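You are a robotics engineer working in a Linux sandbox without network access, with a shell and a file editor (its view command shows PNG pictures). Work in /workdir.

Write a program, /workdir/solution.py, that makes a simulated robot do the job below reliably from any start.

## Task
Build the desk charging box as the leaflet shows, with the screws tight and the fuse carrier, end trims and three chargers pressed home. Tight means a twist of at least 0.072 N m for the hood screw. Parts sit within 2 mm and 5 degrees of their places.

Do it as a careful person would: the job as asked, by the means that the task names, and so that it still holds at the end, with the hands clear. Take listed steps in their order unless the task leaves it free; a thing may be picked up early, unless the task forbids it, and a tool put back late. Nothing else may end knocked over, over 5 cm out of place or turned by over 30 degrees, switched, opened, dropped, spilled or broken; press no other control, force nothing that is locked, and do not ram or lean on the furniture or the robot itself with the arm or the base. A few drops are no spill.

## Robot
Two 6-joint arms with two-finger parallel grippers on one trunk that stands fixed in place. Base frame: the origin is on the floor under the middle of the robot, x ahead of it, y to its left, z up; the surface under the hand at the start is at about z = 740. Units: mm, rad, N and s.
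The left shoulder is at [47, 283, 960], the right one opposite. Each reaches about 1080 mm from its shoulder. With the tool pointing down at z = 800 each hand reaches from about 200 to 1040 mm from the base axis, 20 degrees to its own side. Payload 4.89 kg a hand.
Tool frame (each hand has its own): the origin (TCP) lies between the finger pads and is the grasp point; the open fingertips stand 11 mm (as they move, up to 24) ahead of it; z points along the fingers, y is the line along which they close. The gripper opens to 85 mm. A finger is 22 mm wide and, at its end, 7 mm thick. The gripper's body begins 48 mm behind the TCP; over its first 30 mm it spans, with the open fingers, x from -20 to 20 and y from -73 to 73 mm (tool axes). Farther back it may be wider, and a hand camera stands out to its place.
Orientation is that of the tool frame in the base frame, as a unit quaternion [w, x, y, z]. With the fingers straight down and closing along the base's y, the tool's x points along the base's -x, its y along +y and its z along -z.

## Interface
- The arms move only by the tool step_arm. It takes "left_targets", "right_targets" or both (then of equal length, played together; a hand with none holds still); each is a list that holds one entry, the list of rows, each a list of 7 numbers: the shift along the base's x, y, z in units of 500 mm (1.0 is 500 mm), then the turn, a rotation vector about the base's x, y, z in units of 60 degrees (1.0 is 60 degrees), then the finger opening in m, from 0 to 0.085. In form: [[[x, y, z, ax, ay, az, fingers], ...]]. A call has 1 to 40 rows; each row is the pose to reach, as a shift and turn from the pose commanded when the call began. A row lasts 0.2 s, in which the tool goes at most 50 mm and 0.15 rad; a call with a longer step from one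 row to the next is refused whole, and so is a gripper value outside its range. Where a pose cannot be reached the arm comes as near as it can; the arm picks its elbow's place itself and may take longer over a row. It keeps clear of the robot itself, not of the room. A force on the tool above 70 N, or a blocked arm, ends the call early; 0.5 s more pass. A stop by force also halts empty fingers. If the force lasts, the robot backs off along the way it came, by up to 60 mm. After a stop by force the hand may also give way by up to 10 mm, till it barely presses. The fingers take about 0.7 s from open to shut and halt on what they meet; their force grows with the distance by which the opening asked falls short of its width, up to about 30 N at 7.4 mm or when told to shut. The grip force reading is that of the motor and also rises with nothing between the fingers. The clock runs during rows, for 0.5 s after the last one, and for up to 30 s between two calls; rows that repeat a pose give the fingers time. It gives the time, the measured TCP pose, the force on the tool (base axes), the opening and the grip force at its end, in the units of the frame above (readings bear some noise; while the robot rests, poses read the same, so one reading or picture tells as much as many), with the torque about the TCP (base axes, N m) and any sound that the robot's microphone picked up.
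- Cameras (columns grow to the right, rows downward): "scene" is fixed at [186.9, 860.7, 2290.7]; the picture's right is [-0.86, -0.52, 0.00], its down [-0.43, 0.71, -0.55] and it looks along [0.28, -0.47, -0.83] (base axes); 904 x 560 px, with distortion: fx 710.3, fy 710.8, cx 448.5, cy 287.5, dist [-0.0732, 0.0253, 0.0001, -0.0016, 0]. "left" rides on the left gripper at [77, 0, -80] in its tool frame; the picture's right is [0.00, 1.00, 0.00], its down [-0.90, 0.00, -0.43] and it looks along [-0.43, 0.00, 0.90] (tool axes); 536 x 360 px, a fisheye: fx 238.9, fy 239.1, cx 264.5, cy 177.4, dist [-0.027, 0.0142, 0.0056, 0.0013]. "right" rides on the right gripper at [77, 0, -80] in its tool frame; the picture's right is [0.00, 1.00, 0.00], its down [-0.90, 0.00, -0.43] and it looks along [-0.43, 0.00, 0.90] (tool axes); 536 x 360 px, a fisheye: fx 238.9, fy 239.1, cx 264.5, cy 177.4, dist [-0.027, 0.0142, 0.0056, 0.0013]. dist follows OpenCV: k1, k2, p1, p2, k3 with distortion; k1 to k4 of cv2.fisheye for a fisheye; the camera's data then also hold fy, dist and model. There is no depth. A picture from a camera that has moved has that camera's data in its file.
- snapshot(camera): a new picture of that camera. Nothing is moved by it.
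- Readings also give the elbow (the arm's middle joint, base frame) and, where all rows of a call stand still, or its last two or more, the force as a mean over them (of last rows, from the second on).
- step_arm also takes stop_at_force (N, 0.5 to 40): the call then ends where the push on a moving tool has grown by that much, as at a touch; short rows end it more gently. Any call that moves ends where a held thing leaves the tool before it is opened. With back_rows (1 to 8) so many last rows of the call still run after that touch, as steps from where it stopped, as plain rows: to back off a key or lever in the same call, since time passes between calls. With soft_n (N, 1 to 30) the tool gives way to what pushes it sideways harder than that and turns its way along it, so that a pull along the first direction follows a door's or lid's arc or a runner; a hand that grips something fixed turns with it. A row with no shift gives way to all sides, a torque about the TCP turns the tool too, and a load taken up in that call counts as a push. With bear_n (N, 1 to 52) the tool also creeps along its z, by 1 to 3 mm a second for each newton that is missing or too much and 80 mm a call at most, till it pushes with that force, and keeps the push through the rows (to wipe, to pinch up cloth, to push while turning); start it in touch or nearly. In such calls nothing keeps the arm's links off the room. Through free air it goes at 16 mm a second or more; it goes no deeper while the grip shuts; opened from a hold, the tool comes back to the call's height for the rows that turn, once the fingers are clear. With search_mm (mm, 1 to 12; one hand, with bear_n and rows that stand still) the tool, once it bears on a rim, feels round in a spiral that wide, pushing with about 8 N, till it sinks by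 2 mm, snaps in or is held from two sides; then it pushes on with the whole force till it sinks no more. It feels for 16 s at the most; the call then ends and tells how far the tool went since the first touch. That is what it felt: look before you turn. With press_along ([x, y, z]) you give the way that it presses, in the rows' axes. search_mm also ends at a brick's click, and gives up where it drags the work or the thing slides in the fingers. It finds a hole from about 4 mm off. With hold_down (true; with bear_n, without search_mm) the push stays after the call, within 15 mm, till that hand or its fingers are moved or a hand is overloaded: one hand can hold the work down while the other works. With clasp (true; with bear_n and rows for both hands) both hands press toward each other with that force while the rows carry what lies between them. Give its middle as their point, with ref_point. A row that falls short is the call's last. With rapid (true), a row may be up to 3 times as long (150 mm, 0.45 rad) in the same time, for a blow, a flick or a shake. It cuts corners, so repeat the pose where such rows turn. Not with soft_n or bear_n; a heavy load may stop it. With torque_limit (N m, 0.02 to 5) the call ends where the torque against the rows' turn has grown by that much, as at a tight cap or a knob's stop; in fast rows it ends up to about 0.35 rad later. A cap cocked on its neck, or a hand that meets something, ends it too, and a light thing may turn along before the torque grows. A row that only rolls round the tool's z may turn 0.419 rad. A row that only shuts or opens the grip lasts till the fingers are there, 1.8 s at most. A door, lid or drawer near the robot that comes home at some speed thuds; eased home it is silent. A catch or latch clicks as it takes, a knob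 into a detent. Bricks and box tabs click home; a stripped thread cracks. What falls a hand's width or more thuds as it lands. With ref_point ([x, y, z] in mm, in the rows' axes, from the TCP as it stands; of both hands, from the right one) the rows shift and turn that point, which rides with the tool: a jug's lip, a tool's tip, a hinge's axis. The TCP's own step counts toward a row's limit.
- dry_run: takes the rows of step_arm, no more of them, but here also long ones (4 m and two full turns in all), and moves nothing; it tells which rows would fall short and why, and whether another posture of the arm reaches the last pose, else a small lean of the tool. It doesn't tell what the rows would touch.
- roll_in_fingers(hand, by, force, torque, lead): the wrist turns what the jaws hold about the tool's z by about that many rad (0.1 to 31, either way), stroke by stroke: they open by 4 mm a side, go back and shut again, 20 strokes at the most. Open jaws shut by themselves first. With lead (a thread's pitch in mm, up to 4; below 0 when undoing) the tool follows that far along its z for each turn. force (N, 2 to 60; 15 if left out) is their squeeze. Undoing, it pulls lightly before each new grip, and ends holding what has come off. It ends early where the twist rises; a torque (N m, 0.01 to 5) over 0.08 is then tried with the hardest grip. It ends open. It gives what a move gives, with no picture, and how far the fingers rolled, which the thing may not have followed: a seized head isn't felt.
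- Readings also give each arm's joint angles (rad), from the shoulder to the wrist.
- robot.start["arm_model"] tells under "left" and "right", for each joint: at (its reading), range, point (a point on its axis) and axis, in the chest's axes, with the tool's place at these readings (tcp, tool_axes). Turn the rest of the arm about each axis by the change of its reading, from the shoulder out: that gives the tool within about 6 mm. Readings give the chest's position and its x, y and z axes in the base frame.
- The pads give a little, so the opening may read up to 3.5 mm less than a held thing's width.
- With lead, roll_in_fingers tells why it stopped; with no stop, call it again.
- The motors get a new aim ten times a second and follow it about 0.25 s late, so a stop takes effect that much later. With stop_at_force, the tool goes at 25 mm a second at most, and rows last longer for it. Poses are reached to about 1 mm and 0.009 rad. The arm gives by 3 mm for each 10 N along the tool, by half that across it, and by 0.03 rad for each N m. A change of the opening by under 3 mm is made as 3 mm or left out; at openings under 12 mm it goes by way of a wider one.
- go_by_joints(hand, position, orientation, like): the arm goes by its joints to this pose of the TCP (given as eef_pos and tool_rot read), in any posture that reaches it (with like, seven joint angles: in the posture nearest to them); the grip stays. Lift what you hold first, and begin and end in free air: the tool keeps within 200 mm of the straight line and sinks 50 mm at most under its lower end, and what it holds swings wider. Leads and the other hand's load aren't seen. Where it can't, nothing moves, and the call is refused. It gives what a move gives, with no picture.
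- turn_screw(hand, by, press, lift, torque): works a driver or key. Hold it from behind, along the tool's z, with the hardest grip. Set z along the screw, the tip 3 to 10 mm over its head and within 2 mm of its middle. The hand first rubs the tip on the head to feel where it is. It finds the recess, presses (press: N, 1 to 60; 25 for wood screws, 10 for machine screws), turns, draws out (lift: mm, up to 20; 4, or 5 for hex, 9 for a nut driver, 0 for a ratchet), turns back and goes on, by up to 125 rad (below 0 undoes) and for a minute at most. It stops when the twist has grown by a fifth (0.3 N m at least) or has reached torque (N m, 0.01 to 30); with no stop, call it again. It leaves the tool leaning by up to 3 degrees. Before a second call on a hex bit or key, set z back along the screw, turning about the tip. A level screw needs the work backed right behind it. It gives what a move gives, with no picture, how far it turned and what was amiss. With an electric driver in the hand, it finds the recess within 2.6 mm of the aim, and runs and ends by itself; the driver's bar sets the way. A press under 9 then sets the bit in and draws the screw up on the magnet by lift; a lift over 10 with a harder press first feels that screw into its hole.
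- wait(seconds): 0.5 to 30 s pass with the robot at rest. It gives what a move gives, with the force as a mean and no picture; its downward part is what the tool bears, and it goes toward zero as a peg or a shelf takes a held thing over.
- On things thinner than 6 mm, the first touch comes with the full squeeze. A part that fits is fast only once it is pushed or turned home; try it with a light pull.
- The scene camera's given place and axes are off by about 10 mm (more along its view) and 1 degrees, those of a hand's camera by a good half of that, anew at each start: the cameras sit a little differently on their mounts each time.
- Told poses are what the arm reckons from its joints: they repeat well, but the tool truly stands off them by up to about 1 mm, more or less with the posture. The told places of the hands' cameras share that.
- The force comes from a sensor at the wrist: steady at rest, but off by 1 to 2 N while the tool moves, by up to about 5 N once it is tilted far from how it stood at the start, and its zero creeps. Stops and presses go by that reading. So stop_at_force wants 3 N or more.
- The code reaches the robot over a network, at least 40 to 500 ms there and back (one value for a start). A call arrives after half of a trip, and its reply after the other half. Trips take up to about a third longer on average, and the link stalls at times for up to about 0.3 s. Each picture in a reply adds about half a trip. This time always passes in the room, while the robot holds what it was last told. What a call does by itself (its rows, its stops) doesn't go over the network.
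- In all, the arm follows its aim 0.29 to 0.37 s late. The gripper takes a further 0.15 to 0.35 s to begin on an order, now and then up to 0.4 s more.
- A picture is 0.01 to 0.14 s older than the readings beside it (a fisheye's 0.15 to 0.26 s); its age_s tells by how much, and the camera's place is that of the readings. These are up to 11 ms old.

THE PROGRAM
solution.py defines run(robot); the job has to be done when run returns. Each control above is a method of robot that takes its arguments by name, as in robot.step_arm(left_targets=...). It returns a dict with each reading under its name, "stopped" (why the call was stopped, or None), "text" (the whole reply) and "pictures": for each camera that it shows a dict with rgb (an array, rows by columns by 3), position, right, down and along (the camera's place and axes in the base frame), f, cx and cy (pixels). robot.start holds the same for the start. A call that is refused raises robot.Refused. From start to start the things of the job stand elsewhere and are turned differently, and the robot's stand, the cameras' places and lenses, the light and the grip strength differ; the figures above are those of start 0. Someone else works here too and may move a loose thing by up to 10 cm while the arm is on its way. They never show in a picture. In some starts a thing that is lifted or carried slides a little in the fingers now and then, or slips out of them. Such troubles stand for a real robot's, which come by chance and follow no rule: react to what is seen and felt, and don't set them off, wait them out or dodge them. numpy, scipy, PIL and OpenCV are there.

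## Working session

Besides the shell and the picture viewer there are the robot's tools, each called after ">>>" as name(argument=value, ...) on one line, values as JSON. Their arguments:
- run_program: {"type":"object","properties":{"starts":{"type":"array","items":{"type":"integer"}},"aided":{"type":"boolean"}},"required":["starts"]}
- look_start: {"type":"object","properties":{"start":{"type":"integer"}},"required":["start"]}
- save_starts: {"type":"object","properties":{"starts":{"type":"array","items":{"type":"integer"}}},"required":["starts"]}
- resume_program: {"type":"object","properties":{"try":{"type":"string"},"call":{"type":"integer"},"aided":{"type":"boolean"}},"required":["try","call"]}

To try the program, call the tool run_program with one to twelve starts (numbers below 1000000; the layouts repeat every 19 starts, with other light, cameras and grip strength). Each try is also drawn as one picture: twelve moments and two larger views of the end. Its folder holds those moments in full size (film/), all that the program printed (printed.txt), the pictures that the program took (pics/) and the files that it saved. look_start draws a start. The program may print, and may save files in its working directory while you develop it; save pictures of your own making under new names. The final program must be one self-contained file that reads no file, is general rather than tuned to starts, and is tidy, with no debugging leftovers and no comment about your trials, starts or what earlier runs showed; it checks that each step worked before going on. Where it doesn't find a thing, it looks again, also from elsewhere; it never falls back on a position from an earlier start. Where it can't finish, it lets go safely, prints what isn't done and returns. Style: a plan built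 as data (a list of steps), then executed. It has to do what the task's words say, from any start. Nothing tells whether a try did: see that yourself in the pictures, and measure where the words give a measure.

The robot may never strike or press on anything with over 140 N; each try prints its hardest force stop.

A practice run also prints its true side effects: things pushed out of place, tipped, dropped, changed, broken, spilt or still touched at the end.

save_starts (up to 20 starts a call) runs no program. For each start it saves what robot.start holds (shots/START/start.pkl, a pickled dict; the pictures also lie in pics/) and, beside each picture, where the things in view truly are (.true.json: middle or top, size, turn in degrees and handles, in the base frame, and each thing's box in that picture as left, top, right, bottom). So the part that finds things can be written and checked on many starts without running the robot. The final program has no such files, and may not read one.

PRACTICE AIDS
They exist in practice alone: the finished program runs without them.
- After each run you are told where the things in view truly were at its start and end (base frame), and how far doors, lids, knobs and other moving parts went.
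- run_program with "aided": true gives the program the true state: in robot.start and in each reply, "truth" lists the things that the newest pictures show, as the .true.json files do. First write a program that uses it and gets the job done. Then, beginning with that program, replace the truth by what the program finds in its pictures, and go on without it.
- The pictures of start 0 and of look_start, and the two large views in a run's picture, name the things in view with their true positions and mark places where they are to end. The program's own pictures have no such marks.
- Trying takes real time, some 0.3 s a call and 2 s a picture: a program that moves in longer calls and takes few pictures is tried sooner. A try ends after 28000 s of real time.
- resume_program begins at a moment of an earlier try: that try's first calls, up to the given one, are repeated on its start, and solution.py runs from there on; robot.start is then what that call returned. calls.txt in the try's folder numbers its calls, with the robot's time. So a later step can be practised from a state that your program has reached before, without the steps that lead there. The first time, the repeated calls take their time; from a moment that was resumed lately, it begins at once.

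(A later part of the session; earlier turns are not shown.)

```bash
cd /workdir; cat src/d_camera.py src/e_fit.py
```

```text
# ---------------------------------------------------------------- hand cameras

MOUNT = shift(77, 0, -80) @ turn(Y, -25.47) @ turn(Z, 90)

# Straight pieces of one open finger's outline in the tool frame; the other finger mirrors them.
FINGER_OUTLINE = np.array([
    ((-10.47, -42.52, 8.56), (-10.98, -42.70, -25.15)), ((6.09, -42.75, 11.10), (-7.25, -42.64, 10.74)),
    ((6.85, -56.18, -24.09), (6.61, -56.26, -10.51)), ((11.64, -71.70, -60.52), (11.57, -74.27, -41.25)),
    ((6.93, -67.37, -33.45), (6.55, -61.84, -31.09)), ((-11.57, -61.55, -43.37), (-12.17, -60.54, -53.89)),
    ((16.73, -35.98, -59.97), (16.34, -40.77, -54.45)), ((9.68, -14.77, -48.42), (9.55, -8.23, -48.36)),
    ((9.72, -6.63, -48.79), (9.63, -2.34, -49.91)), ((11.74, -73.31, -37.34), (11.68, -71.34, -35.29)),
    ((11.67, -69.12, -34.50), (11.72, -65.51, -35.17)), ((11.70, -56.06, -32.46), (11.84, -54.21, -29.66)),
    ((-11.05, -43.12, -26.33), (-10.74, -45.39, -26.49)), ((6.81, -56.18, -1.98), (7.11, -54.70, 2.39))])


def sample(image, pixels):
    pixels = np.asarray(pixels, np.float32)
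    count = pixels.size // 2
    padded = np.resize(pixels.reshape(-1, 2), (count // 1024 + 1, 1024, 2))
    values = cv2.remap(image, padded, None, cv2.INTER_LINEAR, borderMode=cv2.BORDER_REPLICATE)
    return values.reshape(-1, *image.shape[2:])[:count].reshape(*pixels.shape[:-1], *image.shape[2:])


class Lens:
    """The fisheye model."""

    def __init__(self, picture):
        self.focal = np.array([picture["f"], picture["fy"]])
        self.centre = np.array([picture["cx"], picture["cy"]])
        self.terms = np.array(picture["dist"], float)
        self.size = np.array(picture["rgb"].shape[1::-1])

    def _stretch(self, angle):
        square = angle * angle
        k = self.terms
        return 1 + square * (k[0] + square * (k[1] + square * (k[2] + square * k[3])))

    def project(self, points):
        radius = np.hypot(points[..., 0], points[..., 1]) + 1e-9
        angle = np.arctan2(radius, points[..., 2])
        return points[..., :2] * (angle * self._stretch(angle) / radius)[..., None] * self.focal + self.centre

    def rays(self, pixels):
        plane = (np.asarray(pixels, float) - self.centre) / self.focal
        radius = np.hypot(plane[..., 0], plane[..., 1]) + 1e-9
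        angle = radius
        for _ in range(6):
            angle = radius / self._stretch(angle)
        return np.concatenate([plane * (np.sin(angle) / radius)[..., None], np.cos(angle)[..., None]], -1)

    def covers(self, pixels, margin=3):
        inside = ((pixels > margin) & (pixels < self.size - 1 - margin)).all(-1)
        return inside & (np.linalg.norm(pixels - self.centre, axis=-1) < self.centre[0] - margin)

    def line(self, points, alongs):
        """Pixels of edge points, the edge's unit normals there, and the pixels that 1 mm of it covers."""
        pixels = self.project(points)
        step = (self.project(points + 0.1 * alongs) - pixels) * 10
        length = np.linalg.norm(step, axis=-1) + 1e-9
        return pixels, np.stack([step[..., 1], -step[..., 0]], -1) / length[..., None], length

    def slope(self, points, normals):
        """How the pixel moves along each normal when the point moves."""
        pixels = self.project(points)
        return np.stack([((self.project(points + 0.01 * axis) - pixels) * normals).sum(-1) * 100
                         for axis in np.eye(3)], -1)


def profiles(image, pixels, normals, reach):
    """The picture's values and their slope along short lines across edges, in steps of half a pixel."""
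    offsets = np.arange(-reach - 2, reach + 2.1, 0.5)
    line = pixels[:, None] + normals[:, None] * offsets[:, None]
    beside = normals[:, None, ::-1] * (1.0, -1.0)
    values = (sample(image, line - beside) + sample(image, line) + sample(image, line + beside)) / 3
    slope = ndimage.gaussian_filter1d(values, 1.3, axis=1, order=1, truncate=3) * 2
    return offsets[3:-3], values[:, 3:-3], slope[:, 3:-3]


def peaks(offsets, strength):
    """Sub-pixel places of the local maxima in each row, with their heights (0 where there is none)."""
    before, here, after = strength[:, :-2], strength[:, 1:-1], strength[:, 2:]
    fine = np.clip((before - after) / (2 * (before - 2 * here + after) - 1e-9), -0.5, 0.5)
    return offsets[1:-1] + 0.5 * fine, np.where((here >= before) & (here > after), here, 0)


def find_mount(pictures):
    """The camera's true pose in the tool frame, from the outline of the open fingers."""
    lens = Lens(pictures[0])
    grey = np.max([picture["rgb"].mean(2) for picture in pictures], axis=0).astype(np.float32)
    counts = np.maximum(2, np.linalg.norm(np.diff(FINGER_OUTLINE, axis=1)[:, 0], axis=1) / 1.5).astype(int)
    points = np.concatenate([np.linspace(a, b, n) for (a, b), n in zip(FINGER_OUTLINE, counts)])
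    alongs = np.repeat(unit(FINGER_OUTLINE[:, 1] - FINGER_OUTLINE[:, 0]), counts, axis=0)
    points, alongs = np.r_[points, points * (1, -1, 1)], np.r_[alongs, alongs * (-1, 1, -1)]
    points, alongs = carry(inverse(MOUNT), points), alongs @ MOUNT[:3, :3]
    slopes = np.dstack(np.gradient(cv2.GaussianBlur(grey, (0, 0), 2.5))[::-1])
    trials = grid(np.arange(-18, 18.1, 1.5), np.arange(-18, 18.1, 1.5), np.arange(-24, 24.1, 2)).reshape(-1, 3)
    pixels = lens.project(points[::3] - trials[:, None])
    normals = lens.line(points[::3], alongs[::3])[1]
    votes = np.clip((sample(slopes, pixels) * normals).sum(2), -8, 8) * lens.covers(pixels)
    error, swell = shift(*trials[votes.sum(1).argmax()]), 0.0
    for reach in (6, 5, 4, 3, 2, 2, 2, 2):
        seen = carry(inverse(error), points)
        pixels, normals, _ = lens.line(seen, alongs @ error[:3, :3])
        offsets, _, slope = profiles(grey, pixels, normals, reach)
        places, heights = peaks(offsets, slope)
        miss = places[np.arange(len(places)), heights.argmax(1)] - swell
        weight = (heights.max(1) > 4) * lens.covers(pixels) / (1 + (miss * 5 / reach) ** 2)
        pull = lens.slope(seen, normals)
        rows = np.c_[-pull, -np.cross(seen, pull), np.ones(len(pull))]
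        stiffness = np.diag([0, 0, 0, 100, 100, 100, 0.1])
        state = np.r_[np.zeros(3), rotation_vector(error), swell]
        step = np.linalg.solve(rows.T @ (rows * weight[:, None]) + stiffness + 1e-6 * np.eye(7),
                               rows.T @ (weight * miss) - stiffness @ state)
        error, swell = error @ twist(step), swell + step[6]
    if np.mean(weight > 0.4) < 0.45:
        raise Trouble("the fingers' outline is not clear in the hand camera")
    return MOUNT @ error


# ---------------------------------------------------------------- fitting shapes to pictures

# Ranges of log(red / green), log(green / blue) and brightness, with the table's grey as the unit.
COLOURS = {
    "black": ((-0.09, 0.22), (-0.11, 0.35), (0.0, 0.55)),
    "hole": ((-2.0, 2.0), (-2.0, 2.0), (0.0, 0.55)),
    "blue": ((-1.5, -0.12), (-1.2, -0.30), (0.25, 2.5)),
    "green": ((-1.5, -0.10), (0.35, 1.2), (0.3, 2.5)),
    "brown": ((0.30, 0.60), (0.12, 0.60), (0.3, 1.05)),
    "orange": ((0.52, 1.6), (0.36, 2.0), (0.3, 2.5)),
    "red": ((0.55, 2.0), (-0.15, 0.2), (0.3, 2.5)),
    "grey": ((-0.03, 0.14), (-0.06, 0.19), (0.45, 1.25)),
    "white": ((-0.02, 0.11), (-0.02, 0.15), (0.65, 3.0)),
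    "steel": ((-0.05, 0.35), (-0.06, 0.2), (0.35, 2.0)),
    "brass": ((0.12, 0.6), (0.55, 2.5), (0.15, 2.5)),
    "wood": ((0.12, 0.25), (0.22, 0.45), (0.4, 1.5)),
}


def likeness(colours, name):
    """From 0 to 1, how well each colour fits the named one."""
    logs = np.log(colours + 0.04)
    features = logs[..., 0] - logs[..., 1], logs[..., 1] - logs[..., 2], colours.max(-1)
    excess = sum((np.maximum(0, np.maximum(low - value, value - high)) / soft) ** 2
                 for value, (low, high), soft in zip(features, COLOURS[name], (0.06, 0.07, 0.13)))
    return np.exp(-excess)


class View:
    """One picture of a hand camera, with where it was taken from and what of the robot stood in it."""

    def __init__(self, picture, tool, mount, white, screens):
        self.lens = Lens(picture)
        self.tool = tool
        self.camera = tool @ mount
        self.eye = self.camera[:3, 3]
        self.into = inverse(self.camera)
        self.image = picture["rgb"].astype(np.float32)
        self.white = np.asarray(white, np.float32)
        self.screens = screens

    def project(self, points):
        return self.lens.project(carry(self.into, points))

    def rays(self, pixels):
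        return self.lens.rays(pixels) @ self.camera[:3, :3].T

    def sees(self, points, others=None):
        seen = self.lens.covers(self.project(points))
        for boxes in (self.screens, others):
            if boxes is not None:
                seen[seen] = ~boxes.hide(self.eye, points[seen])
        return seen

    def colours(self, points):
        """Colours at these points, scaled so that the table reads (1, 1, 1)."""
        return sample(self.image, self.project(points)) / self.white


class Edges:
    """The edge points of a placed shape that one view shows, in the shape's frame."""

    def __init__(self, shape, place, view, others=None, stride=1):
        eye = carry(inverse(place), view.eye)
        points, alongs, outs, radii, marks = (
            values[::stride] for values in (shape.points, shape.alongs, shape.outs, shape.radii, shape.marks))
        lifted = points + 0.25 * outs
        seen = marks > 0
        if radii.any():
            core = points - outs * (radii * np.sqrt(2))[:, None]
            sideways = unit(np.cross(alongs, core - eye))
            facing = (sideways * outs).sum(1)
            points = core + sideways * (np.sign(facing) * radii)[:, None]
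            seen &= (radii == 0) | (abs(facing) > 0.7)
        seen[seen] = view.sees(carry(place, lifted[seen]), others)
        seen[seen] = ~shape.boxes.hide(eye, lifted[seen])
        self.view, self.points = view, points[seen]
        relative = view.into @ place
        self.pixels, self.normals, length = view.lens.line(carry(relative, self.points), alongs[seen] @ relative[:3, :3].T)
        self.weight = np.minimum(1, length * shape.spacing * stride / 2) * marks[seen]

    def match(self, reach):
        """Finds the picture's edges nearby: their offsets in pixels and how clear they are."""
        offsets, values, slope = profiles(self.view.image, self.pixels, self.normals, reach)
        self.places, heights = peaks(offsets, np.linalg.norm(slope, axis=2))
        contrast = heights / (1.2 + 0.012 * values[:, 1:-1].mean(2))
        self.quality = contrast ** 2 / (contrast ** 2 + 4)
        return self


def matched_edges(shape, place, views, others, reach, stride=1):
    every = [Edges(shape, place, view, others, stride) for view in views]
    return [edges.match(reach) for edges in every if len(edges.points) > 2]


FREE = (20, 20, 20, 0.5, 0.5, 0.5)
LYING = (20, 20, 0.02, 1e-4, 1e-4, 0.5)


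def refine(shape, place, views, others=None, slack=FREE, axes=None, reaches=(5, 3, 2, 1.5), stride=1):
    """Moves the shape onto the pictures' edges. slack tells how freely, along and about the given axes."""
    first = place
    axes = np.eye(3) if axes is None else axes[:3, :3]
    stiffness = np.diag(1 / np.square(slack)) * 2
    for reach in reaches:
        data = matched_edges(shape, place, views, others, reach, stride)
        if not data:
            break
        for spread in (0.6 * reach, 0.4 * reach, 0.3 * reach):
            pivot = pose(axes, carry(place, shape.middle))
            drift = inverse(pivot) @ place @ inverse(first) @ pivot
            system, target = stiffness.copy(), -stiffness @ np.r_[drift[:3, 3], rotation_vector(drift)]
            for edges in data:
                view, normals, weight = edges.view, edges.normals, edges.weight
                points = carry(place, edges.points)
                seen = carry(view.into, points)
                misses = edges.places - ((view.lens.project(seen) - edges.pixels) * normals).sum(1)[:, None]
                trust = edges.quality / (1 + (misses / spread) ** 2) ** 2
                best = (np.arange(len(trust)), trust.argmax(1))
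                pull = view.lens.slope(seen, normals) @ view.into[:3, :3] @ axes
                rows = np.c_[pull, np.cross((points - pivot[:3, 3]) @ axes, pull)]
                system += rows.T @ (rows * (weight * trust[best])[:, None])
                target += rows.T @ (weight * trust[best] * misses[best])
            place = pivot @ twist(np.linalg.solve(system, target)) @ inverse(pivot) @ place
    return place


def edge_support(shape, place, views, others=None):
    """The share of the shape's visible edges that the pictures show, and how much edge was in sight."""
    found = total = 0.0
    for edges in matched_edges(shape, place, views, others, 2):
        found += edges.weight @ (edges.quality * np.exp(-(edges.places / 1.2) ** 2)).max(1)
        total += edges.weight.sum()
    return found / (total + 5), total


def facing_skin(shape, place, view, others=None):
    eye = carry(inverse(place), view.eye)
    lifted = shape.skin + 0.25 * shape.normals
    seen = (unit(eye - shape.skin) * shape.normals).sum(1) > 0.2
    seen[seen] = view.sees(carry(place, lifted[seen]), others)
    seen[seen] = ~shape.boxes.hide(eye, lifted[seen])
    return np.flatnonzero(seen)


def colour_support(shape, place, views, others=None):
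    """How well the pictures show the shape's colours on its faces; small patches count for more than their size."""
    sums, counts = np.zeros((2, len(shape.colours)))
    for view in views:
        seen = facing_skin(shape, place, view, others)
        colours = view.colours(carry(place, shape.skin[seen]))
        for index, name in enumerate(shape.colours):
            chosen = shape.tints[seen] == index
            sums[index] += likeness(colours[chosen], name).sum()
            counts[index] += chosen.sum()
    weights = np.sqrt(counts)
    return weights @ (sums / np.maximum(counts, 1)) / (weights.sum() + 0.2)


def support(shape, place, views, others=None):
    return edge_support(shape, place, views, others)[0] * colour_support(shape, place, views, others) ** 0.7


def sphere_points(count):
    height = (np.arange(count) + 0.5) / count
    angle = np.arange(count) * np.pi * (3 - np.sqrt(5))
    return np.stack([np.sqrt(1 - height ** 2) * np.cos(angle), np.sqrt(1 - height ** 2) * np.sin(angle), height], 1)


CUBE_TURNS = Rotation.create_group("O").as_matrix()


class Patch:
    """The piece of a picture round a point, with its edges sorted by direction."""

    def __init__(self, view, point, radius, colours):
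        self.view = view
        scale = view.lens.focal[0] / np.linalg.norm(point - view.eye)
        middle, half = view.project(point), 1.25 * (radius + 14) * scale + 4
        self.corner = np.clip(np.round(middle - half), 0, view.lens.size - 8).astype(int)
        far = np.clip(np.round(middle + half), self.corner + 8, view.lens.size).astype(int)
        image = cv2.GaussianBlur(view.image[self.corner[1]:far[1], self.corner[0]:far[0]], (0, 0), 0.8)
        self.likeness = [likeness(image / view.white, name) for name in colours]
        down, right = np.gradient(image, axis=(0, 1))
        xx, xy, yy = (cv2.GaussianBlur((a * b).sum(2), (0, 0), 1.0) for a, b in ((right, right), (right, down), (down, down)))
        self.angle = np.arctan2(2 * xy, xx - yy) / 2
        contrast = np.hypot(2 * xy, xx - yy) / (1.5 + 0.015 * image.mean(2)) ** 2
        self.strength = contrast / (contrast + 4) * (np.hypot(2 * xy, xx - yy) / (xx + yy + 1e-6)) ** 4
        self.blur = max(1.0, 1.3 * scale)

    def planes(self, point, radius, colour):
        """For edge pixels on or beside the colour: the normal of the plane through eye and edge, and a weight."""
        beside = cv2.dilate(cv2.blur(self.likeness[colour], (3, 3)), np.ones((5, 5)))
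        row, column = np.nonzero(self.strength * beside > 0.15)
        pixels, angle = np.c_[column, row] + self.corner, self.angle[row, column]
        rays = self.view.rays(pixels)
        normals = unit(np.cross(rays, self.view.rays(pixels + np.c_[-np.sin(angle), np.cos(angle)])))
        depth = np.linalg.norm(point - self.view.eye)
        aside = np.linalg.norm(np.cross(rays, point - self.view.eye), axis=1)
        weights = (self.strength * beside)[row, column] * np.exp(-(aside / (radius + 3)) ** 6)
        return normals, weights * self.view.sees(self.view.eye + depth * rays)

    def edge_maps(self):
        bins = np.arange(8) * np.pi / 8
        maps = [self.strength * np.maximum(np.cos(2 * (self.angle - b)), 0) ** 3 for b in bins]
        size = 2 * int(self.blur / 1.5) + 1
        return np.stack([cv2.GaussianBlur(cv2.dilate(m.astype(np.float32), np.ones((size, size))), (0, 0), self.blur / 1.5)
                         for m in maps])

    def look_up(self, maps, layers, pixels):
        spot = np.clip(np.round(pixels - self.corner).astype(int), 0, np.array(maps.shape[:0:-1]) - 1)
        return maps[layers, spot[..., 1], spot[..., 0]]


def displacements(pivot, xs, ys, zs, axis=Z, angles=(0,)):
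    """Every shift along the pivot's axes combined with every turn about one of them."""
    moves = np.repeat([turn(axis, angle) for angle in angles], len(xs) * len(ys) * len(zs), axis=0)
    moves[:, :3, 3] = np.tile(grid(xs, ys, zs).reshape(-1, 3), (len(angles), 1))
    return pivot @ moves @ inverse(pivot)


def steps(reach, step):
    return np.arange(-int(reach / step), int(reach / step) + 1) * step


def hunt(shape, place, views, others, moves, slack, axes=None):
    """Tries the shape displaced in each of these ways and fits the best few. Gives support and pose."""
    lines, length, tints, area = np.zeros(len(moves)), 5.0, np.zeros(len(moves)), 1.0
    for view in views:
        edges, skin = Edges(shape, place, view, others, 2), facing_skin(shape, place, view, others)
        if len(edges.points) < 5 or not len(skin):
            continue
        chosen = slice(None, None, len(edges.points) // 300 + 1)
        skin = skin[np.random.default_rng(0).permutation(len(skin))[:300]]
        points = carry(place, np.r_[edges.points[chosen], shape.skin[skin]])
        nearest = points[np.argsort(np.linalg.norm(points - view.eye, axis=1))[len(points) // 4]]
        piece = Patch(view, nearest, 2 * shape.radius + np.ptp(moves[:, :3, :3] @ nearest + moves[:, :3, 3], axis=0).max(),
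                      shape.colours)
        into = (view.into @ moves).astype(np.float32)
        pixels = view.lens.project(points.astype(np.float32) @ into[:, :3, :3].transpose(0, 2, 1) + into[:, None, :3, 3])
        layers = np.round(np.arctan2(*edges.normals[chosen].T[::-1]) * 8 / np.pi).astype(int) % 8
        weights = np.bincount(shape.tints[skin])[shape.tints[skin]] ** -0.5
        lines += piece.look_up(piece.edge_maps(), layers, pixels[:, :len(layers)]) @ edges.weight[chosen]
        tints += piece.look_up(np.stack(piece.likeness), shape.tints[skin], pixels[:, len(layers):]) @ weights
        length, area = length + edges.weight[chosen].sum(), area + weights.sum()
    trials = []
    for index in np.argsort(-lines * tints)[:40]:
        if len(trials) < 3 and all(max(gap(moves[index] @ place, other)) > 3 for other in trials):
            trials.append(moves[index] @ place)
    trials = [refine(shape, trial, views, others, slack, axes, (3, 2, 1.5)) for trial in [place, *trials]]
    scores = [support(shape, trial, views, others) for trial in trials]
    best = int(np.argmax(np.array(scores) * np.r_[1.02, np.ones(len(scores) - 1)]))
    return scores[best], trials[best]


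def dark_spot(place, radius, views, others, reach=3.5):
    """The middle of a round hole near the origin of a pose, in its xy plane; None if it does not show."""
    offsets = steps(reach + radius + 2, 0.2)
    plane = grid(offsets, offsets, [0])[:, :, 0]
    distance = np.linalg.norm(grid(*[steps(radius + 2, 0.2)] * 2), axis=2)
    disc, ring = (mask.astype(np.float32) for mask in (distance < radius, (distance > radius) & (distance < radius + 2)))
    contrast, count = 0.0, 1e-6
    for view in views:
        points = carry(place, plane.reshape(-1, 3))
        seen = view.sees(points + 0.3 * place[:3, 2], others).reshape(plane.shape[:2]).astype(np.float32)
        light = view.colours(points).mean(1).reshape(seen.shape)
        if seen.mean() > 0.5:
            light = np.minimum(light / np.median(light[seen > 0]), 1) * seen
            inner, outer = (cv2.matchTemplate(light, mask, cv2.TM_CCORR) / (cv2.matchTemplate(seen, mask, cv2.TM_CCORR) + 20)
                            for mask in (disc, ring))
            contrast, count = contrast + outer - inner, count + 1
    if np.max(contrast) / count < 0.35:
        return None
    best = np.array(np.unravel_index(contrast.argmax(), contrast.shape))
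    return carry(place, (*(best - (len(contrast) - 1) / 2) * 0.2, 0))


def box_frames(normals, weights, count):
    """The likeliest sets of three square directions for edges that lie in the given planes."""
    normals, weights = normals[weights > 0.05], weights[weights > 0.05]
    stride = len(weights) // 1500 + 1
    normals, weights = normals[::stride].astype(np.float32), weights[::stride].astype(np.float32)

    def votes(directions):
        return np.exp(-(directions.astype(np.float32) @ normals.T / 0.06) ** 2)

    def polish(frame):
        for _ in range(6):
            along = normals @ frame
            axis = abs(along).argmin(1)
            miss = along[np.arange(len(axis)), axis]
            rows, trust = np.cross(frame.T[axis], normals), weights * np.exp(-(miss / 0.08) ** 2)
            step = np.linalg.solve(rows.T @ (rows * trust[:, None]) + 0.3 * np.eye(3), -rows.T @ (trust * miss))
            frame = Rotation.from_rotvec(step).as_matrix() @ frame
        return frame, votes(frame.T).max(0) @ weights

    directions = sphere_points(2500)
    tally = votes(directions) @ weights
    firsts = [Z]
    while len(firsts) < 7:
        firsts.append(directions[tally.argmax()])
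        tally[abs(directions @ firsts[-1]) > np.cos(0.2)] = 0
    found = []
    for first in firsts:
        u = unit(np.cross(first, (0.6, 0.7, 0.1)))
        angles = np.radians(np.arange(0, 180, 2))[:, None]
        circle = np.cos(angles) * u + np.sin(angles) * np.cross(first, u)
        seen = votes(circle)
        tally = np.maximum(np.maximum(seen[:45], seen[45:]), votes(first[None])) @ weights
        for _ in range(2):
            best = tally.argmax()
            frame = np.column_stack([circle[best], circle[best + 45], first])
            found.append((frame, np.inf) if first is Z else polish(frame))
            tally[np.arange(best - 6, best + 7) % 45] = 0
    frames = []
    for frame, _ in sorted(found, key=lambda item: -item[1]):
        if all(abs(frame.T @ other).max(1).min() < np.cos(0.1) for other in frames):
            frames.append(frame)
    return frames[:count]


def search(shape, point, views, others=None):
    """Finds a compact shape in any attitude near a point. Gives its support and its pose."""
    views = [view for view in views if view.lens.covers(view.project(point), 10)]
    patches = [Patch(view, point, shape.radius, shape.colours) for view in views]
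    if not patches:
        return 0.0, shift(*point)
    main = np.bincount(shape.tints).argmax()
    normals, weights = map(np.concatenate, zip(*[p.planes(point, shape.radius, main) for p in patches]))
    offsets = grid(*[np.arange(-12, 12.1, 3)] * 3).reshape(-1, 3)
    offsets = offsets[np.linalg.norm(offsets, axis=1) < 13.5]
    prepared = [(p, p.edge_maps(), np.stack(p.likeness), p.view.project(point + offsets) - p.view.project(point))
                for p in patches]
    turns = []
    for cube in CUBE_TURNS:
        if not any(np.allclose(cube @ twin[:3, :3], other) for twin in shape.twins for other in turns):
            turns.append(cube)
    trials = []
    for frame, cube in itertools.product(box_frames(normals, weights, 6), turns):
        place = pose(frame @ cube, point) @ shift(*-shape.middle)
        lines, length, tints, area = 0.0, 5.0, 0.0, 1.0
        for p, edge_maps, colour_maps, moves in prepared:
            edges = Edges(shape, place, p.view, others, 3)
            layers = np.round(np.arctan2(*edges.normals.T[::-1]) * 8 / np.pi).astype(int) % 8
            lines = lines + p.look_up(edge_maps, layers, edges.pixels + moves[:, None]) @ edges.weight
            skin = facing_skin(shape, place, p.view, others)[::3]
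            pixels = p.view.project(carry(place, shape.skin[skin]))
            tints = tints + p.look_up(colour_maps, shape.tints[skin], pixels + moves[:, None]).sum(1)
            length, area = length + edges.weight.sum(), area + len(skin)
        score = lines / length * tints / area
        trials.append((score.max(), moved(place, offsets[score.argmax()])))
    trials.sort(key=lambda trial: -trial[0])
    places = [refine(shape, place, views, others, reaches=(5, 3), stride=2) for _, place in trials[:8]]
    best = max(places, key=lambda place: support(shape, place, views, others))
    return best_attitude(shape, refine(shape, best, views, others, reaches=(3, 2)), turns, views, others)


def best_attitude(shape, place, turns, views, others):
    """Tries the shape the other ways round in the same spot, and keeps the way that fits best; upright wins a tie."""
    def merit(way):
        return support(shape, way, views, others) * (1.04 if tilt(way) < 80 else 1)

    ways = [place @ pose(cube, shape.middle - cube @ shape.middle) for cube in turns]
    ways = [refine(shape, way, views, others, reaches=(4,), stride=2) for way in ways]
    ways = sorted(ways, key=merit)[-3:]
    best = max((refine(shape, way, views, others, reaches=(3, 2, 1.5)) for way in [place, *ways]), key=merit)
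    return support(shape, best, views, others), best
```

```bash
cd /workdir; cat src/f_screws.py src/g_arm.py src/h_grasps.py
```

```text
# ---------------------------------------------------------------- seeing screws

# A screw's outline as a cluster of balls: x, y, z and radius.
BEADS = np.array([(0, 0, z, 2.05) for z in np.linspace(2.05, 12, 8)]
                 + [(2.15 * np.cos(a), 2.15 * np.sin(a), 14.1, 2.3) for a in np.arange(10) * np.pi / 5])
LYING_TILT = 78.0


def yellow_spots(view, corner, far, scale):
    """From 0 to 1, how much yellower than its surroundings each pixel of a window is. scale is in pixels per mm."""
    colours = cv2.GaussianBlur(view.image[corner[1]:far[1], corner[0]:far[0]], (0, 0), 0.5) / view.white + 0.08
    yellow = np.log(colours[..., :2].mean(2) / colours[..., 2])
    disc = cv2.getStructuringElement(cv2.MORPH_ELLIPSE, (2 * int(6 * scale) + 3,) * 2)
    ground = np.clip(cv2.morphologyEx(cv2.blur(yellow, (3, 3)), cv2.MORPH_OPEN, disc), 0, 0.5) + 0.04
    return np.clip((yellow - ground) / (0.72 - 0.6 * ground), 0, 1)


class Glint:
    """The brass that one view shows round a point."""

    def __init__(self, view, point, radius, others):
        depth = np.linalg.norm(point - view.eye)
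        self.eye, self.scale = view.eye, view.lens.focal[0] / depth
        middle, half = view.project(point), 1.25 * (radius + 8) * self.scale
        corner = np.clip(np.round(middle - half), 0, view.lens.size - 8).astype(int)
        far = np.clip(np.round(middle + half), corner + 8, view.lens.size).astype(int)
        stride = int(self.scale / 2.2) + 1
        brass = yellow_spots(view, corner, far, self.scale).T[::stride, ::stride].ravel()
        rays = view.rays(grid(range(corner[0], far[0], stride), range(corner[1], far[1], stride)).reshape(-1, 2))
        near = np.linalg.norm(np.cross(rays, point - view.eye), axis=1) < radius
        self.rays, self.brass, self.area = rays[near], brass[near], (stride / self.scale) ** 2
        self.view, self.others = view, others

    def mask(self, place):
        """Leaves out the pixels in which something stands before the screw."""
        ends = carry(place, [(0, 0, 0), (0, 0, 16)]) - self.eye
        axis = ends[1] - ends[0]
        across = axis - self.rays * (self.rays @ axis)[:, None]
        share = np.clip(-(across @ ends[0]) / ((across ** 2).sum(1) + 1e-6), 0.15, 1)
        depth = ((ends[0] + share[:, None] * axis) * self.rays).sum(1) - 2.5
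        self.open = self.view.sees(self.eye + self.rays * depth[:, None], self.others)

    def cover(self, place, blur):
        beads = carry(place, BEADS[:, :3]) - self.eye
        aside = np.sqrt(np.maximum((beads ** 2).sum(1) - (self.rays[self.open] @ beads.T) ** 2, 0))
        return 0.5 + 0.5 * np.tanh((BEADS[:, 3] - aside).max(1) / (blur + 0.9 / self.scale))


def glints(point, radius, views, others):
    return [Glint(view, point, radius, others) for view in views if view.lens.covers(view.project(point), 8)]


def fit_screw(place, seen, slack, axes=None, blurs=(1.2, 0.5, 0.1)):
    """Moves a screw's outline onto the brass seen. Gives the overlap, from 0 to 1, and the pose."""
    if not seen:
        return 0.0, place
    pivot = pose(np.eye(3) if axes is None else axes[:3, :3], carry(place, (0, 0, 10)))
    slack, state = np.array(slack, float), np.zeros(6)

    def placed(six):
        return pivot @ twist(six) @ inverse(pivot) @ place

    def misfit(six, blur):
        return np.concatenate([(g.cover(placed(six), blur) - g.brass[g.open]) * 3 * np.sqrt(g.area) for g in seen]
                              + [six / slack])

    for blur in blurs:
        for glint in seen:
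            glint.mask(placed(state))
        for _ in range(4):
            here = misfit(state, blur)
            steps = np.diag([0.05, 0.05, 0.05, 0.005, 0.005, 0.005])
            rows = np.column_stack([(misfit(state + step, blur) - here) / step.sum() for step in steps])
            change = np.linalg.lstsq(rows, -here, rcond=None)[0]
            state = state + change / max(1.0, np.linalg.norm(change[:3]) / 2, np.linalg.norm(change[3:]) / 0.3)
    covers = [(g.cover(placed(state), 0.1), g.brass[g.open], g.area) for g in seen]
    both = sum(area * cover @ brass for cover, brass, area in covers)
    return 2 * both / (sum(area * (cover @ cover + brass @ brass) for cover, brass, area in covers) + 6), placed(state)


def search_screw(point, views, others):
    """Finds a screw near a point, however it lies or stands."""
    seen = glints(point, 15, views, others)
    attitudes = [np.eye(4), turn(X, 180), *[turn(Z, yaw) @ turn(Y, LYING_TILT) for yaw in range(0, 360, 60)]]
    trials = [fit_screw(shift(*point) @ attitude @ shift(z=-10), seen, (8, 8, 4, 0.5, 0.5, 1), blurs=(1.5, 0.6))
              for attitude in attitudes]
    place = max(trials, key=lambda trial: trial[0])[1]
    return fit_screw(place, glints(carry(place, (0, 0, 8)), 12, views, others), (8, 8, 8, 1, 1, 1), blurs=(0.4, 0.1))


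def level_screw(place):
    """The same screw with its own y axis level, and at rest where it stands or lies on the table or a board."""
    middle, slant = carry(place, (0, 0, 10)), tilt(place)
    for resting, height in ((0.0, 10.0), (LYING_TILT, 4.1), (180.0, 6.4)):
        for ground in (TABLE, BOARD):
            if abs(slant - resting) < 5 and abs(middle[2] - ground - height) < 1.5:
                slant, middle[2] = resting, ground + height
    return flat(*middle, np.degrees(np.arctan2(place[1, 2], place[0, 2]))) @ turn(Y, slant) @ shift(z=-10)


# ---------------------------------------------------------------- arms

UPPER_ARM, FOREARM, WRIST_ASIDE, WRIST_AHEAD, TOOL_LENGTH = 425.0, 392.0, 127.0, 100.0, 242.0
OPEN = 85.0


class Arm:
    """One arm: its readings, its kinematics and the rows that move it."""

    def __init__(self, robot, name):
        self.robot, self.name = robot, name
        self.sign = -1 if name == "left" else 1
        model = robot.start["arm_model"][name]
        self.base = np.array(robot.start["chest position"]) + model["point"][0]
        self.limits = np.delete(np.array(model["range"]), 2, axis=0) + (0.06, -0.06)
        self.limits[4] = 0.3, np.pi - 0.3
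        self.asked = OPEN
        self.mount, self.white = MOUNT, np.full(3, 140.0)
        self.held = self.grip = self.width = None
        self.read(robot.start)

    def read(self, reply):
        w, x, y, z = reply[self.name + "_tool_rot"]
        self.tool = pose(Rotation.from_quat([x, y, z, w]).as_matrix(), reply[self.name + "_eef_pos"])
        self.opening = float(reply[self.name + "_gripper_width"])
        self.force = np.array(reply[self.name + "_wrist_force"], float)
        self.text = reply.get("text", "")
        self.joints = np.delete(np.array(reply[self.name + "_joint angles"], float), 2)
        return reply

    def solve(self, tool):
        """Joint angles for a tool pose, elbow up; None where it is out of reach."""
        along = tool[:3, 2]
        wrist = tool[:3, 3] - TOOL_LENGTH * along - self.base
        radius = np.hypot(*wrist[:2])
        if radius < 2 * WRIST_ASIDE:
            return None
        azimuth = np.arctan2(wrist[1], wrist[0]) - np.arcsin(self.sign * WRIST_ASIDE / radius)
        ahead, aside = np.array([[np.cos(azimuth), np.sin(azimuth), 0], [-np.sin(azimuth), np.cos(azimuth), 0]])
        link = unit(np.cross(along, aside))
        out, up = (wrist - WRIST_AHEAD * link) @ ahead, (wrist - WRIST_AHEAD * link)[2]
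        bend = (out ** 2 + up ** 2 - UPPER_ARM ** 2 - FOREARM ** 2) / (2 * UPPER_ARM * FOREARM)
        if abs(bend) > 1:
            return None
        elbow = np.arccos(bend)
        lift = np.arctan2(out, up) - np.arctan2(FOREARM * np.sin(elbow), UPPER_ARM + FOREARM * bend)
        joints = np.array([self.sign * azimuth, lift, elbow, lift + elbow - np.arctan2(-link[2], link @ ahead),
                           np.arccos(np.clip(self.sign * along @ aside, -1, 1)),
                           self.sign * np.arctan2(link @ tool[:3, 1], -link @ tool[:3, 0])])
        return joints if ((joints >= self.limits[:, 0]) & (joints <= self.limits[:, 1])).all() else None

    def _frames(self, joints):
        swing, lift, elbow, pitch, yaw, roll = joints
        plane = pose(None, self.base) @ turn(Z, np.degrees(self.sign * swing))
        upper = plane @ turn(Y, np.degrees(lift))
        fore = upper @ shift(z=UPPER_ARM) @ turn(Y, np.degrees(elbow))
        wrist = fore @ shift(z=FOREARM) @ turn(Y, -np.degrees(pitch))
        flange = wrist @ shift(WRIST_AHEAD, self.sign * WRIST_ASIDE) @ turn(X, self.sign * (90 - np.degrees(yaw))) @ DOWN
        return upper, fore, wrist, flange @ turn(Z, self.sign * np.degrees(roll)) @ shift(z=TOOL_LENGTH)

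    def forward(self, joints):
        return self._frames(joints)[-1]

    def links(self, joints):
        """Boxes round upper arm, forearm and wrist."""
        upper, fore, wrist, tool = self._frames(joints)
        s = self.sign
        return Boxes.union([
            Boxes.spanning([(-55, 55, s * 80, s * 200, -60, UPPER_ARM + 60)]).at(upper),
            Boxes.spanning([(-42, 42, -45, 45, -55, FOREARM)]).at(fore),
            Boxes.spanning([(-40, 40, -s * 60, s * 85, -40, 40), (-58, 60, s * 87, s * 167, -40, 40)]).at(wrist),
            Boxes.spanning([(-38, 38, -38, 38, -TOOL_LENGTH - 58, -150)]).at(tool)])

    def load(self):
        """What the hand holds, in the tool frame."""
        return Boxes() if self.held is None else self.held.shape.bulk.at(inverse(self.grip))

    def body(self):
        return Boxes.union([self.links(self.joints), hand_boxes(self.opening).at(self.tool), self.load().at(self.tool)])

    def holds(self, width):
        return max(width - 4.5, 0.8) < self.opening < width + 2.5

    def lose(self):
        """Notes that the thing has left the fingers hereabouts."""
        thing, self.held = self.held, None
        thing.place, thing.views, thing.lost = self.tool @ inverse(self.grip), [], True
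        return Trouble(f"the {thing.kind} left the fingers")

    def line(self, start, end, pace=40.0):
        distance, angle = gap(start, end)
        count = int(max(distance / pace, angle / 7.5)) + 1
        return [between(start, end, (k + 1) / count) for k in range(count)]

    def sweep(self, start, end):
        """Joint angles on the straight way between two postures, one for each row."""
        fine = [self.forward(joints) for joints in np.linspace(start, end, 7)]
        steps = np.array([gap(a, b) for a, b in zip(fine, fine[1:])])
        count = int(6 * (steps / (43, 7.8)).max()) + 1
        return list(np.linspace(start, end, count + 1)[1:])

    def send(self, poses, **options):
        """Plays poses as rows. Gives why it stopped, or None."""
        for first in range(0, len(poses), 20):
            rows = [[*(p[:3, 3] - self.tool[:3, 3]) / 500, *rotation_vector(p @ inverse(self.tool)) / (np.pi / 3),
                     self.asked / 1000] for p in poses[first:first + 20]]
            reply = self.read(self.robot.step_arm(**{self.name + "_targets": [np.array(rows).tolist()]}, **options))
            if self.held is not None and not self.holds(self.width):
                raise self.lose()
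            if reply["stopped"]:
                return reply["stopped"]
            if first + 20 < len(poses) and gap(self.tool, poses[first + 19])[0] > 6:
                return "fell short"
        return None

    def slide(self, target, pace=40.0, **options):
        """A straight move."""
        return self.send(self.line(self.tool, target, pace) + [target], **options)

    def settle(self, target, way=-Z, within=0.35):
        """Lines the tool up for a move along this way. The joints stick in tiny moves, so it steps aside and comes back."""
        aside = moved(target, 1.5 * unit(np.cross(Z, target[:3, 3] - self.base)) - 3 * way)
        for _ in range(3):
            miss = (self.tool - target)[:3, 3]
            log("    settle", miss.round(1))
            if np.linalg.norm(np.cross(miss, way)) < within and abs(miss @ way) < 1.2 and gap(self.tool, target)[1] < 0.4:
                return
            self.send([*self.line(self.tool, aside, 10), aside, between(aside, target, 0.6), target])

    def fingers(self, opening):
        self.asked = float(np.clip(opening, 0, OPEN))
        self.send([self.tool] * 3)

    def rest(self):
        """The force on the tool at rest."""
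        self.read(self.robot.wait(seconds=0.5))
        return self.force

    def feel(self, target, pace=2.0):
        """Goes toward the target until the tool touches something. Tells whether it did."""
        return self.slide(target, pace, stop_at_force=5) is not None

    def bear(self, force, poses=None):
        """Pushes straight down with this force, standing still or on the way through these poses."""
        return self.send(poses or [self.tool] * 10, bear_n=force, press_along=[0, 0, -1])


# ---------------------------------------------------------------- grasps

# For each kind: the axis along which the fingers close, and the piece of the part that they may take.
MODULE_HOLDS = [(1, (-22.4, 22.4, -22.4, 22.4, 2, 36)), (0, (-22.4, 22.4, -22.4, 22.4, 20, 36))]
HOLDS = {
    "foot": [(1, (-60, 60, -34, 34, 0, 8))],
    "hood": [(1, (-30, 30, -29, 29, 0, 39))],
    "fuse block": [(axis, (-19, 19, -22.5, 22.5, 0, 26)) for axis in (1, 0, 2)],
    "fuse carrier": [(axis, (-6, 6, -13, 13, 0, 29)) for axis in (0, 1, 2)],
    "switch": MODULE_HOLDS, "socket": MODULE_HOLDS, "usb": MODULE_HOLDS,
    "trim": [(axis, (-11, 11, -28, 28, 0, 12)) for axis in (0, 1, 2)],
    "charger": [(axis, (-21.5, 21.5, -22, 22, 20, 48)) for axis in (1, 0)],
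    "driver": [(axis, (-21, 21, -21, 21, 125, 225.7)) for axis in (0, 1)],
    **{colour + " bar": [(axis, (-45, 45, -2.5, 2.5, 0, 10 if colour == "green" else 18)) for axis in (1, 2)]
       for colour in LANES},
}


@dataclass(eq=False)
class Grasp:
    tool: np.ndarray    # the tool's pose in the part's frame
    width: float
    cost: float
    grounded: bool = False  # the fingertips go down to the surface

    @property
    def slant(self):
        """Degrees between the fingers and the part's own downward direction."""
        return 180 - tilt(self.tool)


def make_grasps(kind):
    shape, grasps = SHAPES[kind], []
    for axis, span in HOLDS[kind]:
        box = Boxes.spanning([span])
        middle, half = box.centres[0], box.halves[0]
        width, across = 2 * half[axis], np.eye(3)[axis]
        face = grid(*[[0] if k == axis else np.linspace(-0.95, 0.95, 20) * half[k] for k in range(3)]).reshape(-1, 3)
        area = 4 * half.prod() / half[axis]
        body = Boxes.union([hand_boxes(width).only(np.arange(11) % 4 > 1), hand_boxes(width).only(np.arange(11) > 7)])
        for degrees in range(0, 360, 15):
            along = turn(across, degrees)[:3, :3] @ (X if axis == 2 else -Z)
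            aside = np.cross(across, along)
            extent, breadth = abs(along) @ half, abs(aside) @ half
            offsets = (0,) if degrees % 45 else (0, -max(8, breadth - 11), max(8, breadth - 11))
            for depth, offset in itertools.product((4, 6, 9, 13, 18, 24, 32, 45), offsets):
                tip = depth - extent
                under = (abs(face @ aside - offset) < 11) & (face @ along < tip) & (face @ along > tip - 37)
                touch = under.mean() * area
                if depth > 2 * extent + 3 or touch < min(80, 0.2 * area) or (depth > 32 and extent < 30):
                    continue
                centre = middle + along * (tip - finger_reach(width)) + aside * offset
                cost = 8 / np.sqrt(touch) + abs(offset) / 30 + 0.3 * (degrees % 90 > 0) + 0.2 * (axis != HOLDS[kind][0][0])
                for side in SIDES:
                    tool = pose(np.column_stack([side * aside, side * across, along]), centre)
                    if body.at(tool).clearance(shape.bulk, 5) > 1.5:
                        grasps.append(Grasp(tool, width, cost))
    return sorted(grasps, key=lambda grasp: grasp.cost)


@functools.cache
def grasps_of(kind):
    return make_grasps(kind)


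HEAD, SHANK, SCREW_LENGTH, HEAD_HELD_FROM = 8.8, 4.1, 16.4, 11.8


def head_grasps():
    """From above a screw, with its head off the middle of the pads so that they keep clear of the hood's pin."""
    return [Grasp(turn(Z, roll) @ shift(3.5, 0, HEAD_HELD_FROM + finger_reach(HEAD)) @ flip @ DOWN, HEAD,
                  0.1 * (roll % 180 != 90) + 0.1 * (flip is HALF_TURN))
            for roll in range(0, 360, 30) for flip in (np.eye(4), HALF_TURN)]


def screw_grasps(place):
    """Ways to take a screw that does not stand on its tip."""
    if tilt(place) > 155:
        return [Grasp(turn(Z, roll) @ shift(z=7 - finger_reach(SHANK)), SHANK, 0.0) for roll in range(0, 360, 30)]
    level = flat(*place[:3, 3], np.degrees(np.arctan2(place[1, 2], place[0, 2])))
    run, rise = np.sin(np.radians(tilt(place))), np.cos(np.radians(tilt(place)))
    lies_flat = abs(tilt(place) - LYING_TILT) < 8
    ways = [(shift(6 * run - 11, 0, -0.2 if lies_flat else 3 * rise - 2), SHANK, 0.0, lies_flat)]
    ways += [(shift(14 * run + along, 0, 14 * rise - 2.3), HEAD, 0.5, False) for along in (0, -8, 8)]
    if lies_flat:
        ways += [(shift(8.3, aside, -0.2) @ turn(Z, 90), SCREW_LENGTH, 1 + abs(aside) / 30, True) for aside in (0, -8.5, 8.5)]
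    return [Grasp(inverse(place) @ level @ tips @ shift(z=finger_reach(width)) @ flip @ DOWN, width,
                  cost + 0.2 * (flip is not HALF_TURN), grounded)
            for tips, width, cost, grounded in ways for flip in (np.eye(4), HALF_TURN)]


def back(tool, distance):
    return tool @ shift(z=-distance)


def swept_hand(width, play, distance=45):
    """The room that a hand needs to come in opened by this much a side, and to close."""
    opening = min(OPEN, width + 2 * play)
    wide = hand_boxes(opening)
    wide = Boxes(wide.centres - (0, 0, distance / 2), wide.axes, wide.halves + (0, 0, distance / 2))
    return Boxes.union([wide, finger_boxes(width)])
```

```bash
cd /workdir; cat src/i_cell.py src/j_eyes.py
```

```text
# ---------------------------------------------------------------- the work place

@dataclass(eq=False)
class Thing:
    kind: str
    place: np.ndarray
    seat: np.ndarray = None     # its pose on the foot, once it is fitted
    views: list = field(default_factory=list)
    lost: bool = False

    @property
    def shape(self):
        return SHAPES[self.kind]

    @property
    def centre(self):
        return carry(self.place, self.shape.middle)


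class Cell:
    """Both arms, what is known of the things round them, and safe ways to move and to look."""

    def __init__(self, robot):
        self.robot = robot
        self.left, self.right = self.arms = Arm(robot, "left"), Arm(robot, "right")
        self.things = []
        self.front = 450.0
        self.room = Boxes.spanning([(0, 2000, -1500, 1500, TABLE - 100, TABLE)])

    def other(self, arm):
        return self.right if arm is self.left else self.left

    def all(self, kind):
        return [thing for thing in self.things if thing.kind == kind]

    def one(self, kind):
        if not self.all(kind):
            raise Trouble(f"the {kind} was not found")
        return self.all(kind)[0]

    def lying(self, *without):
        return [thing for thing in self.things if thing not in (*without, self.left.held, self.right.held) and not thing.lost]

    def obstacles(self, *without):
        return Boxes.union([self.room, *[t.shape.bulk.at(t.place) for t in self.lying(*without)]])

    def screens(self, *without):
        """What may hide a thing from a camera."""
        return Boxes.union([t.shape.boxes.at(t.place) for t in self.lying(*without)])

    def posture_fits(self, arm, tool, obstacles, margin=6.0):
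        joints = arm.solve(tool)
        return joints is not None and arm.links(joints).clearance(obstacles, margin + 1) > margin

    # ---- moving

    def home(self, arm):
        return shift(400, 420 if arm is self.left else -320, 1090) @ DOWN

    def raised(self, arm, tool, height):
        """The pose at this height, drawn in toward the shoulder as far as reach demands."""
        lifted = moved(tool, Z * max(0.0, height - tool[2, 3]))
        inward = unit((arm.base - tool[:3, 3]) * (1, 1, 0))
        for distance in range(0, 200, 20):
            joints = arm.solve(moved(lifted, distance * inward))
            if joints is not None:
                return joints
        return None

    def routes(self, arm, goal):
        yield []
        home = arm.solve(self.home(arm))
        for through_home, height in itertools.product((False, True), (850, 890, 940, 1000, 1070, 1140)):
            first, last = self.raised(arm, arm.tool, height), self.raised(arm, goal, height)
            if through_home:
                yield [first, home, last]
            else:
                yield from ([first], [last], [first, last])
        for distance, inward, height in itertools.product((0, 50), (0, 100, 200), (900, 1020, 1120)):
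            first, last = (self.raised(arm, moved(back(tool, distance), -inward * X), height) for tool in (arm.tool, goal))
            yield [arm.solve(back(arm.tool, distance)), first, last, arm.solve(back(goal, distance))]

    def route(self, arm, goal, margin):
        """Rows of a way to the goal that keeps clear of everything, or None."""
        start, end = arm.solve(arm.tool), arm.solve(goal)
        start = arm.joints if start is None else start
        if end is None:
            return None
        obstacles = Boxes.union([self.obstacles(), self.other(arm).body()])
        hand = Boxes.union([hand_boxes(arm.opening), arm.load()])
        if arm.held is None:
            hand = Boxes.union([hand, finger_boxes(arm.asked)])

        def room(joints):
            return Boxes.union([hand.at(arm.forward(joints)), arm.links(joints)]).clearance(obstacles, margin)

        ends = [(arm.forward(joints), room(joints) - 1.5) for joints in (start, end)]

        def is_clear(joints):
            tool = arm.forward(joints)
            return room(joints) >= min(margin, *[free + 0.12 * sum(gap(tool, at)) for at, free in ends])

        for vias in self.routes(arm, goal):
            if any(via is None for via in vias):
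                continue
            stops = [start, *vias, end]
            legs = [arm.sweep(a, b) for a, b in zip(stops, stops[1:])]
            rows = [start, *itertools.chain(*legs)]
            if all(is_clear(a + (b - a) * share) for share in (1, 0.33, 0.67) for a, b in zip(rows, rows[1:])):
                return [arm.forward(joints) for leg in legs for joints in (*leg, leg[-1])]
        return None

    def park(self, arm):
        if gap(arm.tool, self.home(arm))[0] > 20:
            self.go(arm, self.home(arm), alone=False)

    def go(self, arm, goal, alone=True):
        if alone:
            self.park(self.other(arm))
        for _ in range(3):
            rows = self.route(arm, goal, 20.0) or self.route(arm, goal, 7.0)
            if rows is None:
                raise NoWay(f"no clear way for the {arm.name} arm")
            stopped = arm.send([*arm.line(arm.tool, rows[0])[:-1], *rows])
            if stopped and "force" in stopped:
                raise Trouble(f"the {arm.name} arm met something on its way")
            if gap(arm.tool, goal)[0] < 4 and gap(arm.tool, goal)[1] < 2:
                return
        raise Trouble(f"the {arm.name} arm does not get to its goal")

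    # ---- looking

    def picture(self, arm):
        picture = self.robot.snapshot(camera=arm.name)["pictures"][arm.name]
        axes = Rotation.from_matrix(np.column_stack([picture[key] for key in ("right", "down", "along")])).as_matrix()
        tool = pose(axes @ MOUNT[:3, :3].T, arm.tool[:3, 3])
        other = self.other(arm)
        screens = Boxes.union([gripper_boxes(arm.opening).grown(0.7).at(tool),
                               hand_boxes(other.opening).grown(1.5).at(other.tool), other.links(other.joints)])
        view = View(picture, tool, arm.mount, arm.white, screens)
        view.arm, view.picture = arm, picture
        return view

    def outlooks(self, arm, point, distance, avoid=()):
        """Tool poses that show a point well from about this distance, the handiest first."""
        obstacles, screens = self.obstacles(), Boxes.union([self.room, self.screens()])
        screens = screens.only(screens.distances(point)[0] > 12)
        hand = Boxes.union([hand_boxes(max(arm.opening, arm.asked)), arm.load()])
        sight = arm.mount[:3, :3] @ unit((0, -0.16, 1))
        ring = point + 22 * np.array([X, Y, -X, -Y, 0 * Z])
        trials = []
        for yaw, pitch, stretch in itertools.product(range(0, 360, 30), (0, 15, -15, -30), (1, 1.3)):
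            tool = turn(Z, yaw) @ turn(Y, pitch) @ DOWN
            eye = point - tool[:3, :3] @ sight * distance * stretch
            tool[:3, 3] = eye - tool[:3, :3] @ arm.mount[:3, 3]
            joints = arm.solve(tool)
            if joints is None:
                continue
            apart = min([np.degrees(np.arccos(np.clip(unit(eye - point) @ unit(seen - point), -1, 1))) for seen in avoid] + [45])
            effort = abs(joints - arm.joints) @ (0.6, 0.3, 0.2, 0.3, 0.3, 0.25)
            cost = effort + (45 - apart) / 14 + 3 * (stretch - 1) + abs(pitch + 8) / 60 + 3 * screens.hide(eye, ring).mean()
            trials.append((cost, tool, joints))
        for cost, tool, joints in sorted(trials, key=lambda trial: trial[0]):
            if Boxes.union([hand.at(tool), arm.links(joints)]).clearance(obstacles, 15) > 12:
                yield cost, tool

    def watcher(self, point):
        """The free hand on the point's side."""
        free = [arm for arm in self.arms if arm.held is None] or list(self.arms)
        return min(free, key=lambda arm: np.linalg.norm(point - arm.base) - 60 * (gap(arm.tool, self.home(arm))[0] > 20))

    def look(self, point, distance=155.0, avoid=(), arm=None):
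        arm = arm or self.watcher(point)
        if arm.held is None:
            arm.asked = OPEN
        for _, tool in itertools.islice(self.outlooks(arm, np.asarray(point, float), distance, avoid), 6):
            self.park(self.other(arm))
            if self.route(arm, tool, 7.0):
                self.go(arm, tool)
                return self.picture(arm)
        raise Trouble("no place to look from")

    def look_round(self, point, count=2, distance=155.0, arm=None):
        arm, views = arm or self.watcher(point), []
        while len(views) < count:
            views.append(self.look(point, distance, [view.eye for view in views], arm))
        return views


# ---------------------------------------------------------------- measuring things

ON_TABLE = (5, 5, 0.1, 0.0005, 0.0005, 0.05)
TRUSTED = {"screw": 0.7}


def trusted(kind):
    """The support from which a thing counts as seen."""
    return TRUSTED.get(kind, 0.4)


@functools.cache
def assembly(members):
    return Shape.joined([(SHAPES[kind], offset) for kind, offset in members])


class Eyes(Cell):
    """Measures things from close by."""

    def fitted(self):
        return [thing for thing in self.things if thing.seat is not None]

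    def place_box(self, place):
        self.one("foot").place = place
        for thing in self.fitted():
            thing.place = place @ thing.seat

    def measure_box(self, views, others=None):
        """Fits the foot and all that is on it to the views. Tells whether they show it about where it was."""
        foot = self.one("foot")
        members = [(thing.kind, tuple(thing.seat[:3, 3])) for thing in self.fitted() if thing.kind != "screw"]
        shape = assembly((("foot", (0, 0, 0)), *members))
        along = np.clip(carry(inverse(foot.place), np.mean([view.tool[:3, 3] for view in views], axis=0))[0], -140, 140)
        moves = displacements(foot.place @ shift(along), steps(9, 1.5), steps(9, 1.5), [0], Z, steps(2, 2))
        others = Boxes.union([others or Boxes(), self.screens(foot, *self.fitted())])
        score, place = hunt(shape, foot.place, views, others, moves, ON_TABLE)
        log("  box %.2f" % score, rel(foot.place, place))
        if score > trusted("foot"):
            self.place_box(place)
        return score > trusted("foot")

    def adjust(self, thing, views, others, slack, reach=6.0):
        """Support and pose of a thing that lies within a few mm of where it is thought to be."""
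        if thing.kind == "screw":
            return fit_screw(thing.place, glints(thing.centre, 14, views, others), slack, blurs=(2, 1.2, 0.5, 0.1))
        moves = displacements(shift(*thing.centre), *[steps(min(reach, 2 * free), 1.5) for free in slack[:3]])
        return hunt(thing.shape, thing.place, views, others, moves, slack)

    def recognise(self, kind, place, views, others):
        """Support and pose of a thing of this kind near the place, in whatever attitude."""
        shape = SHAPES[kind]
        if kind == "screw":
            score, place = search_screw(carry(place, shape.middle), views, others)
            return score, level_screw(place)
        moves = displacements(shift(*carry(place, shape.middle)), steps(9, 1.5), steps(9, 1.5), [0], Z, steps(2, 2))
        found = hunt(shape, place, views, others, moves, FREE if shape.radius < 50 else (5, 5, 2, 0.02, 0.02, 0.1))
        if shape.radius > 50:
            return found
        searched = search(shape, carry(found[1] if found[0] > 0.3 else place, shape.middle), views, others)
        return found if found[0] > 1.05 * searched[0] else searched

    def examine(self, thing):
        """Finds out exactly how a thing lies, and where it went if it is no longer there."""
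        arm = self.watcher(thing.centre)
        thing.views = self.look_round(thing.centre, 2, 125 if thing.kind == "screw" else 155, arm)
        score, place = self.recognise(thing.kind, thing.place, thing.views, self.screens(thing))
        log("examine", thing.kind, "%.2f" % score, desc(place))
        if score < trusted(thing.kind):
            raise Trouble(f"the {thing.kind} is not there")
        thing.place = place

    def confirm(self, thing, view):
        """Checks from the hand that is about to take a thing that it is still there."""
        others = self.screens(thing)
        score, place = self.adjust(thing, [view], others, (2, 2, 0.5, 0.01, 0.01, 0.05))
        log("  confirm %.2f" % score, rel(thing.place, place))
        if score < 0.6 * trusted(thing.kind):
            raise Trouble(f"the {thing.kind} has been moved")
        thing.place = place
```

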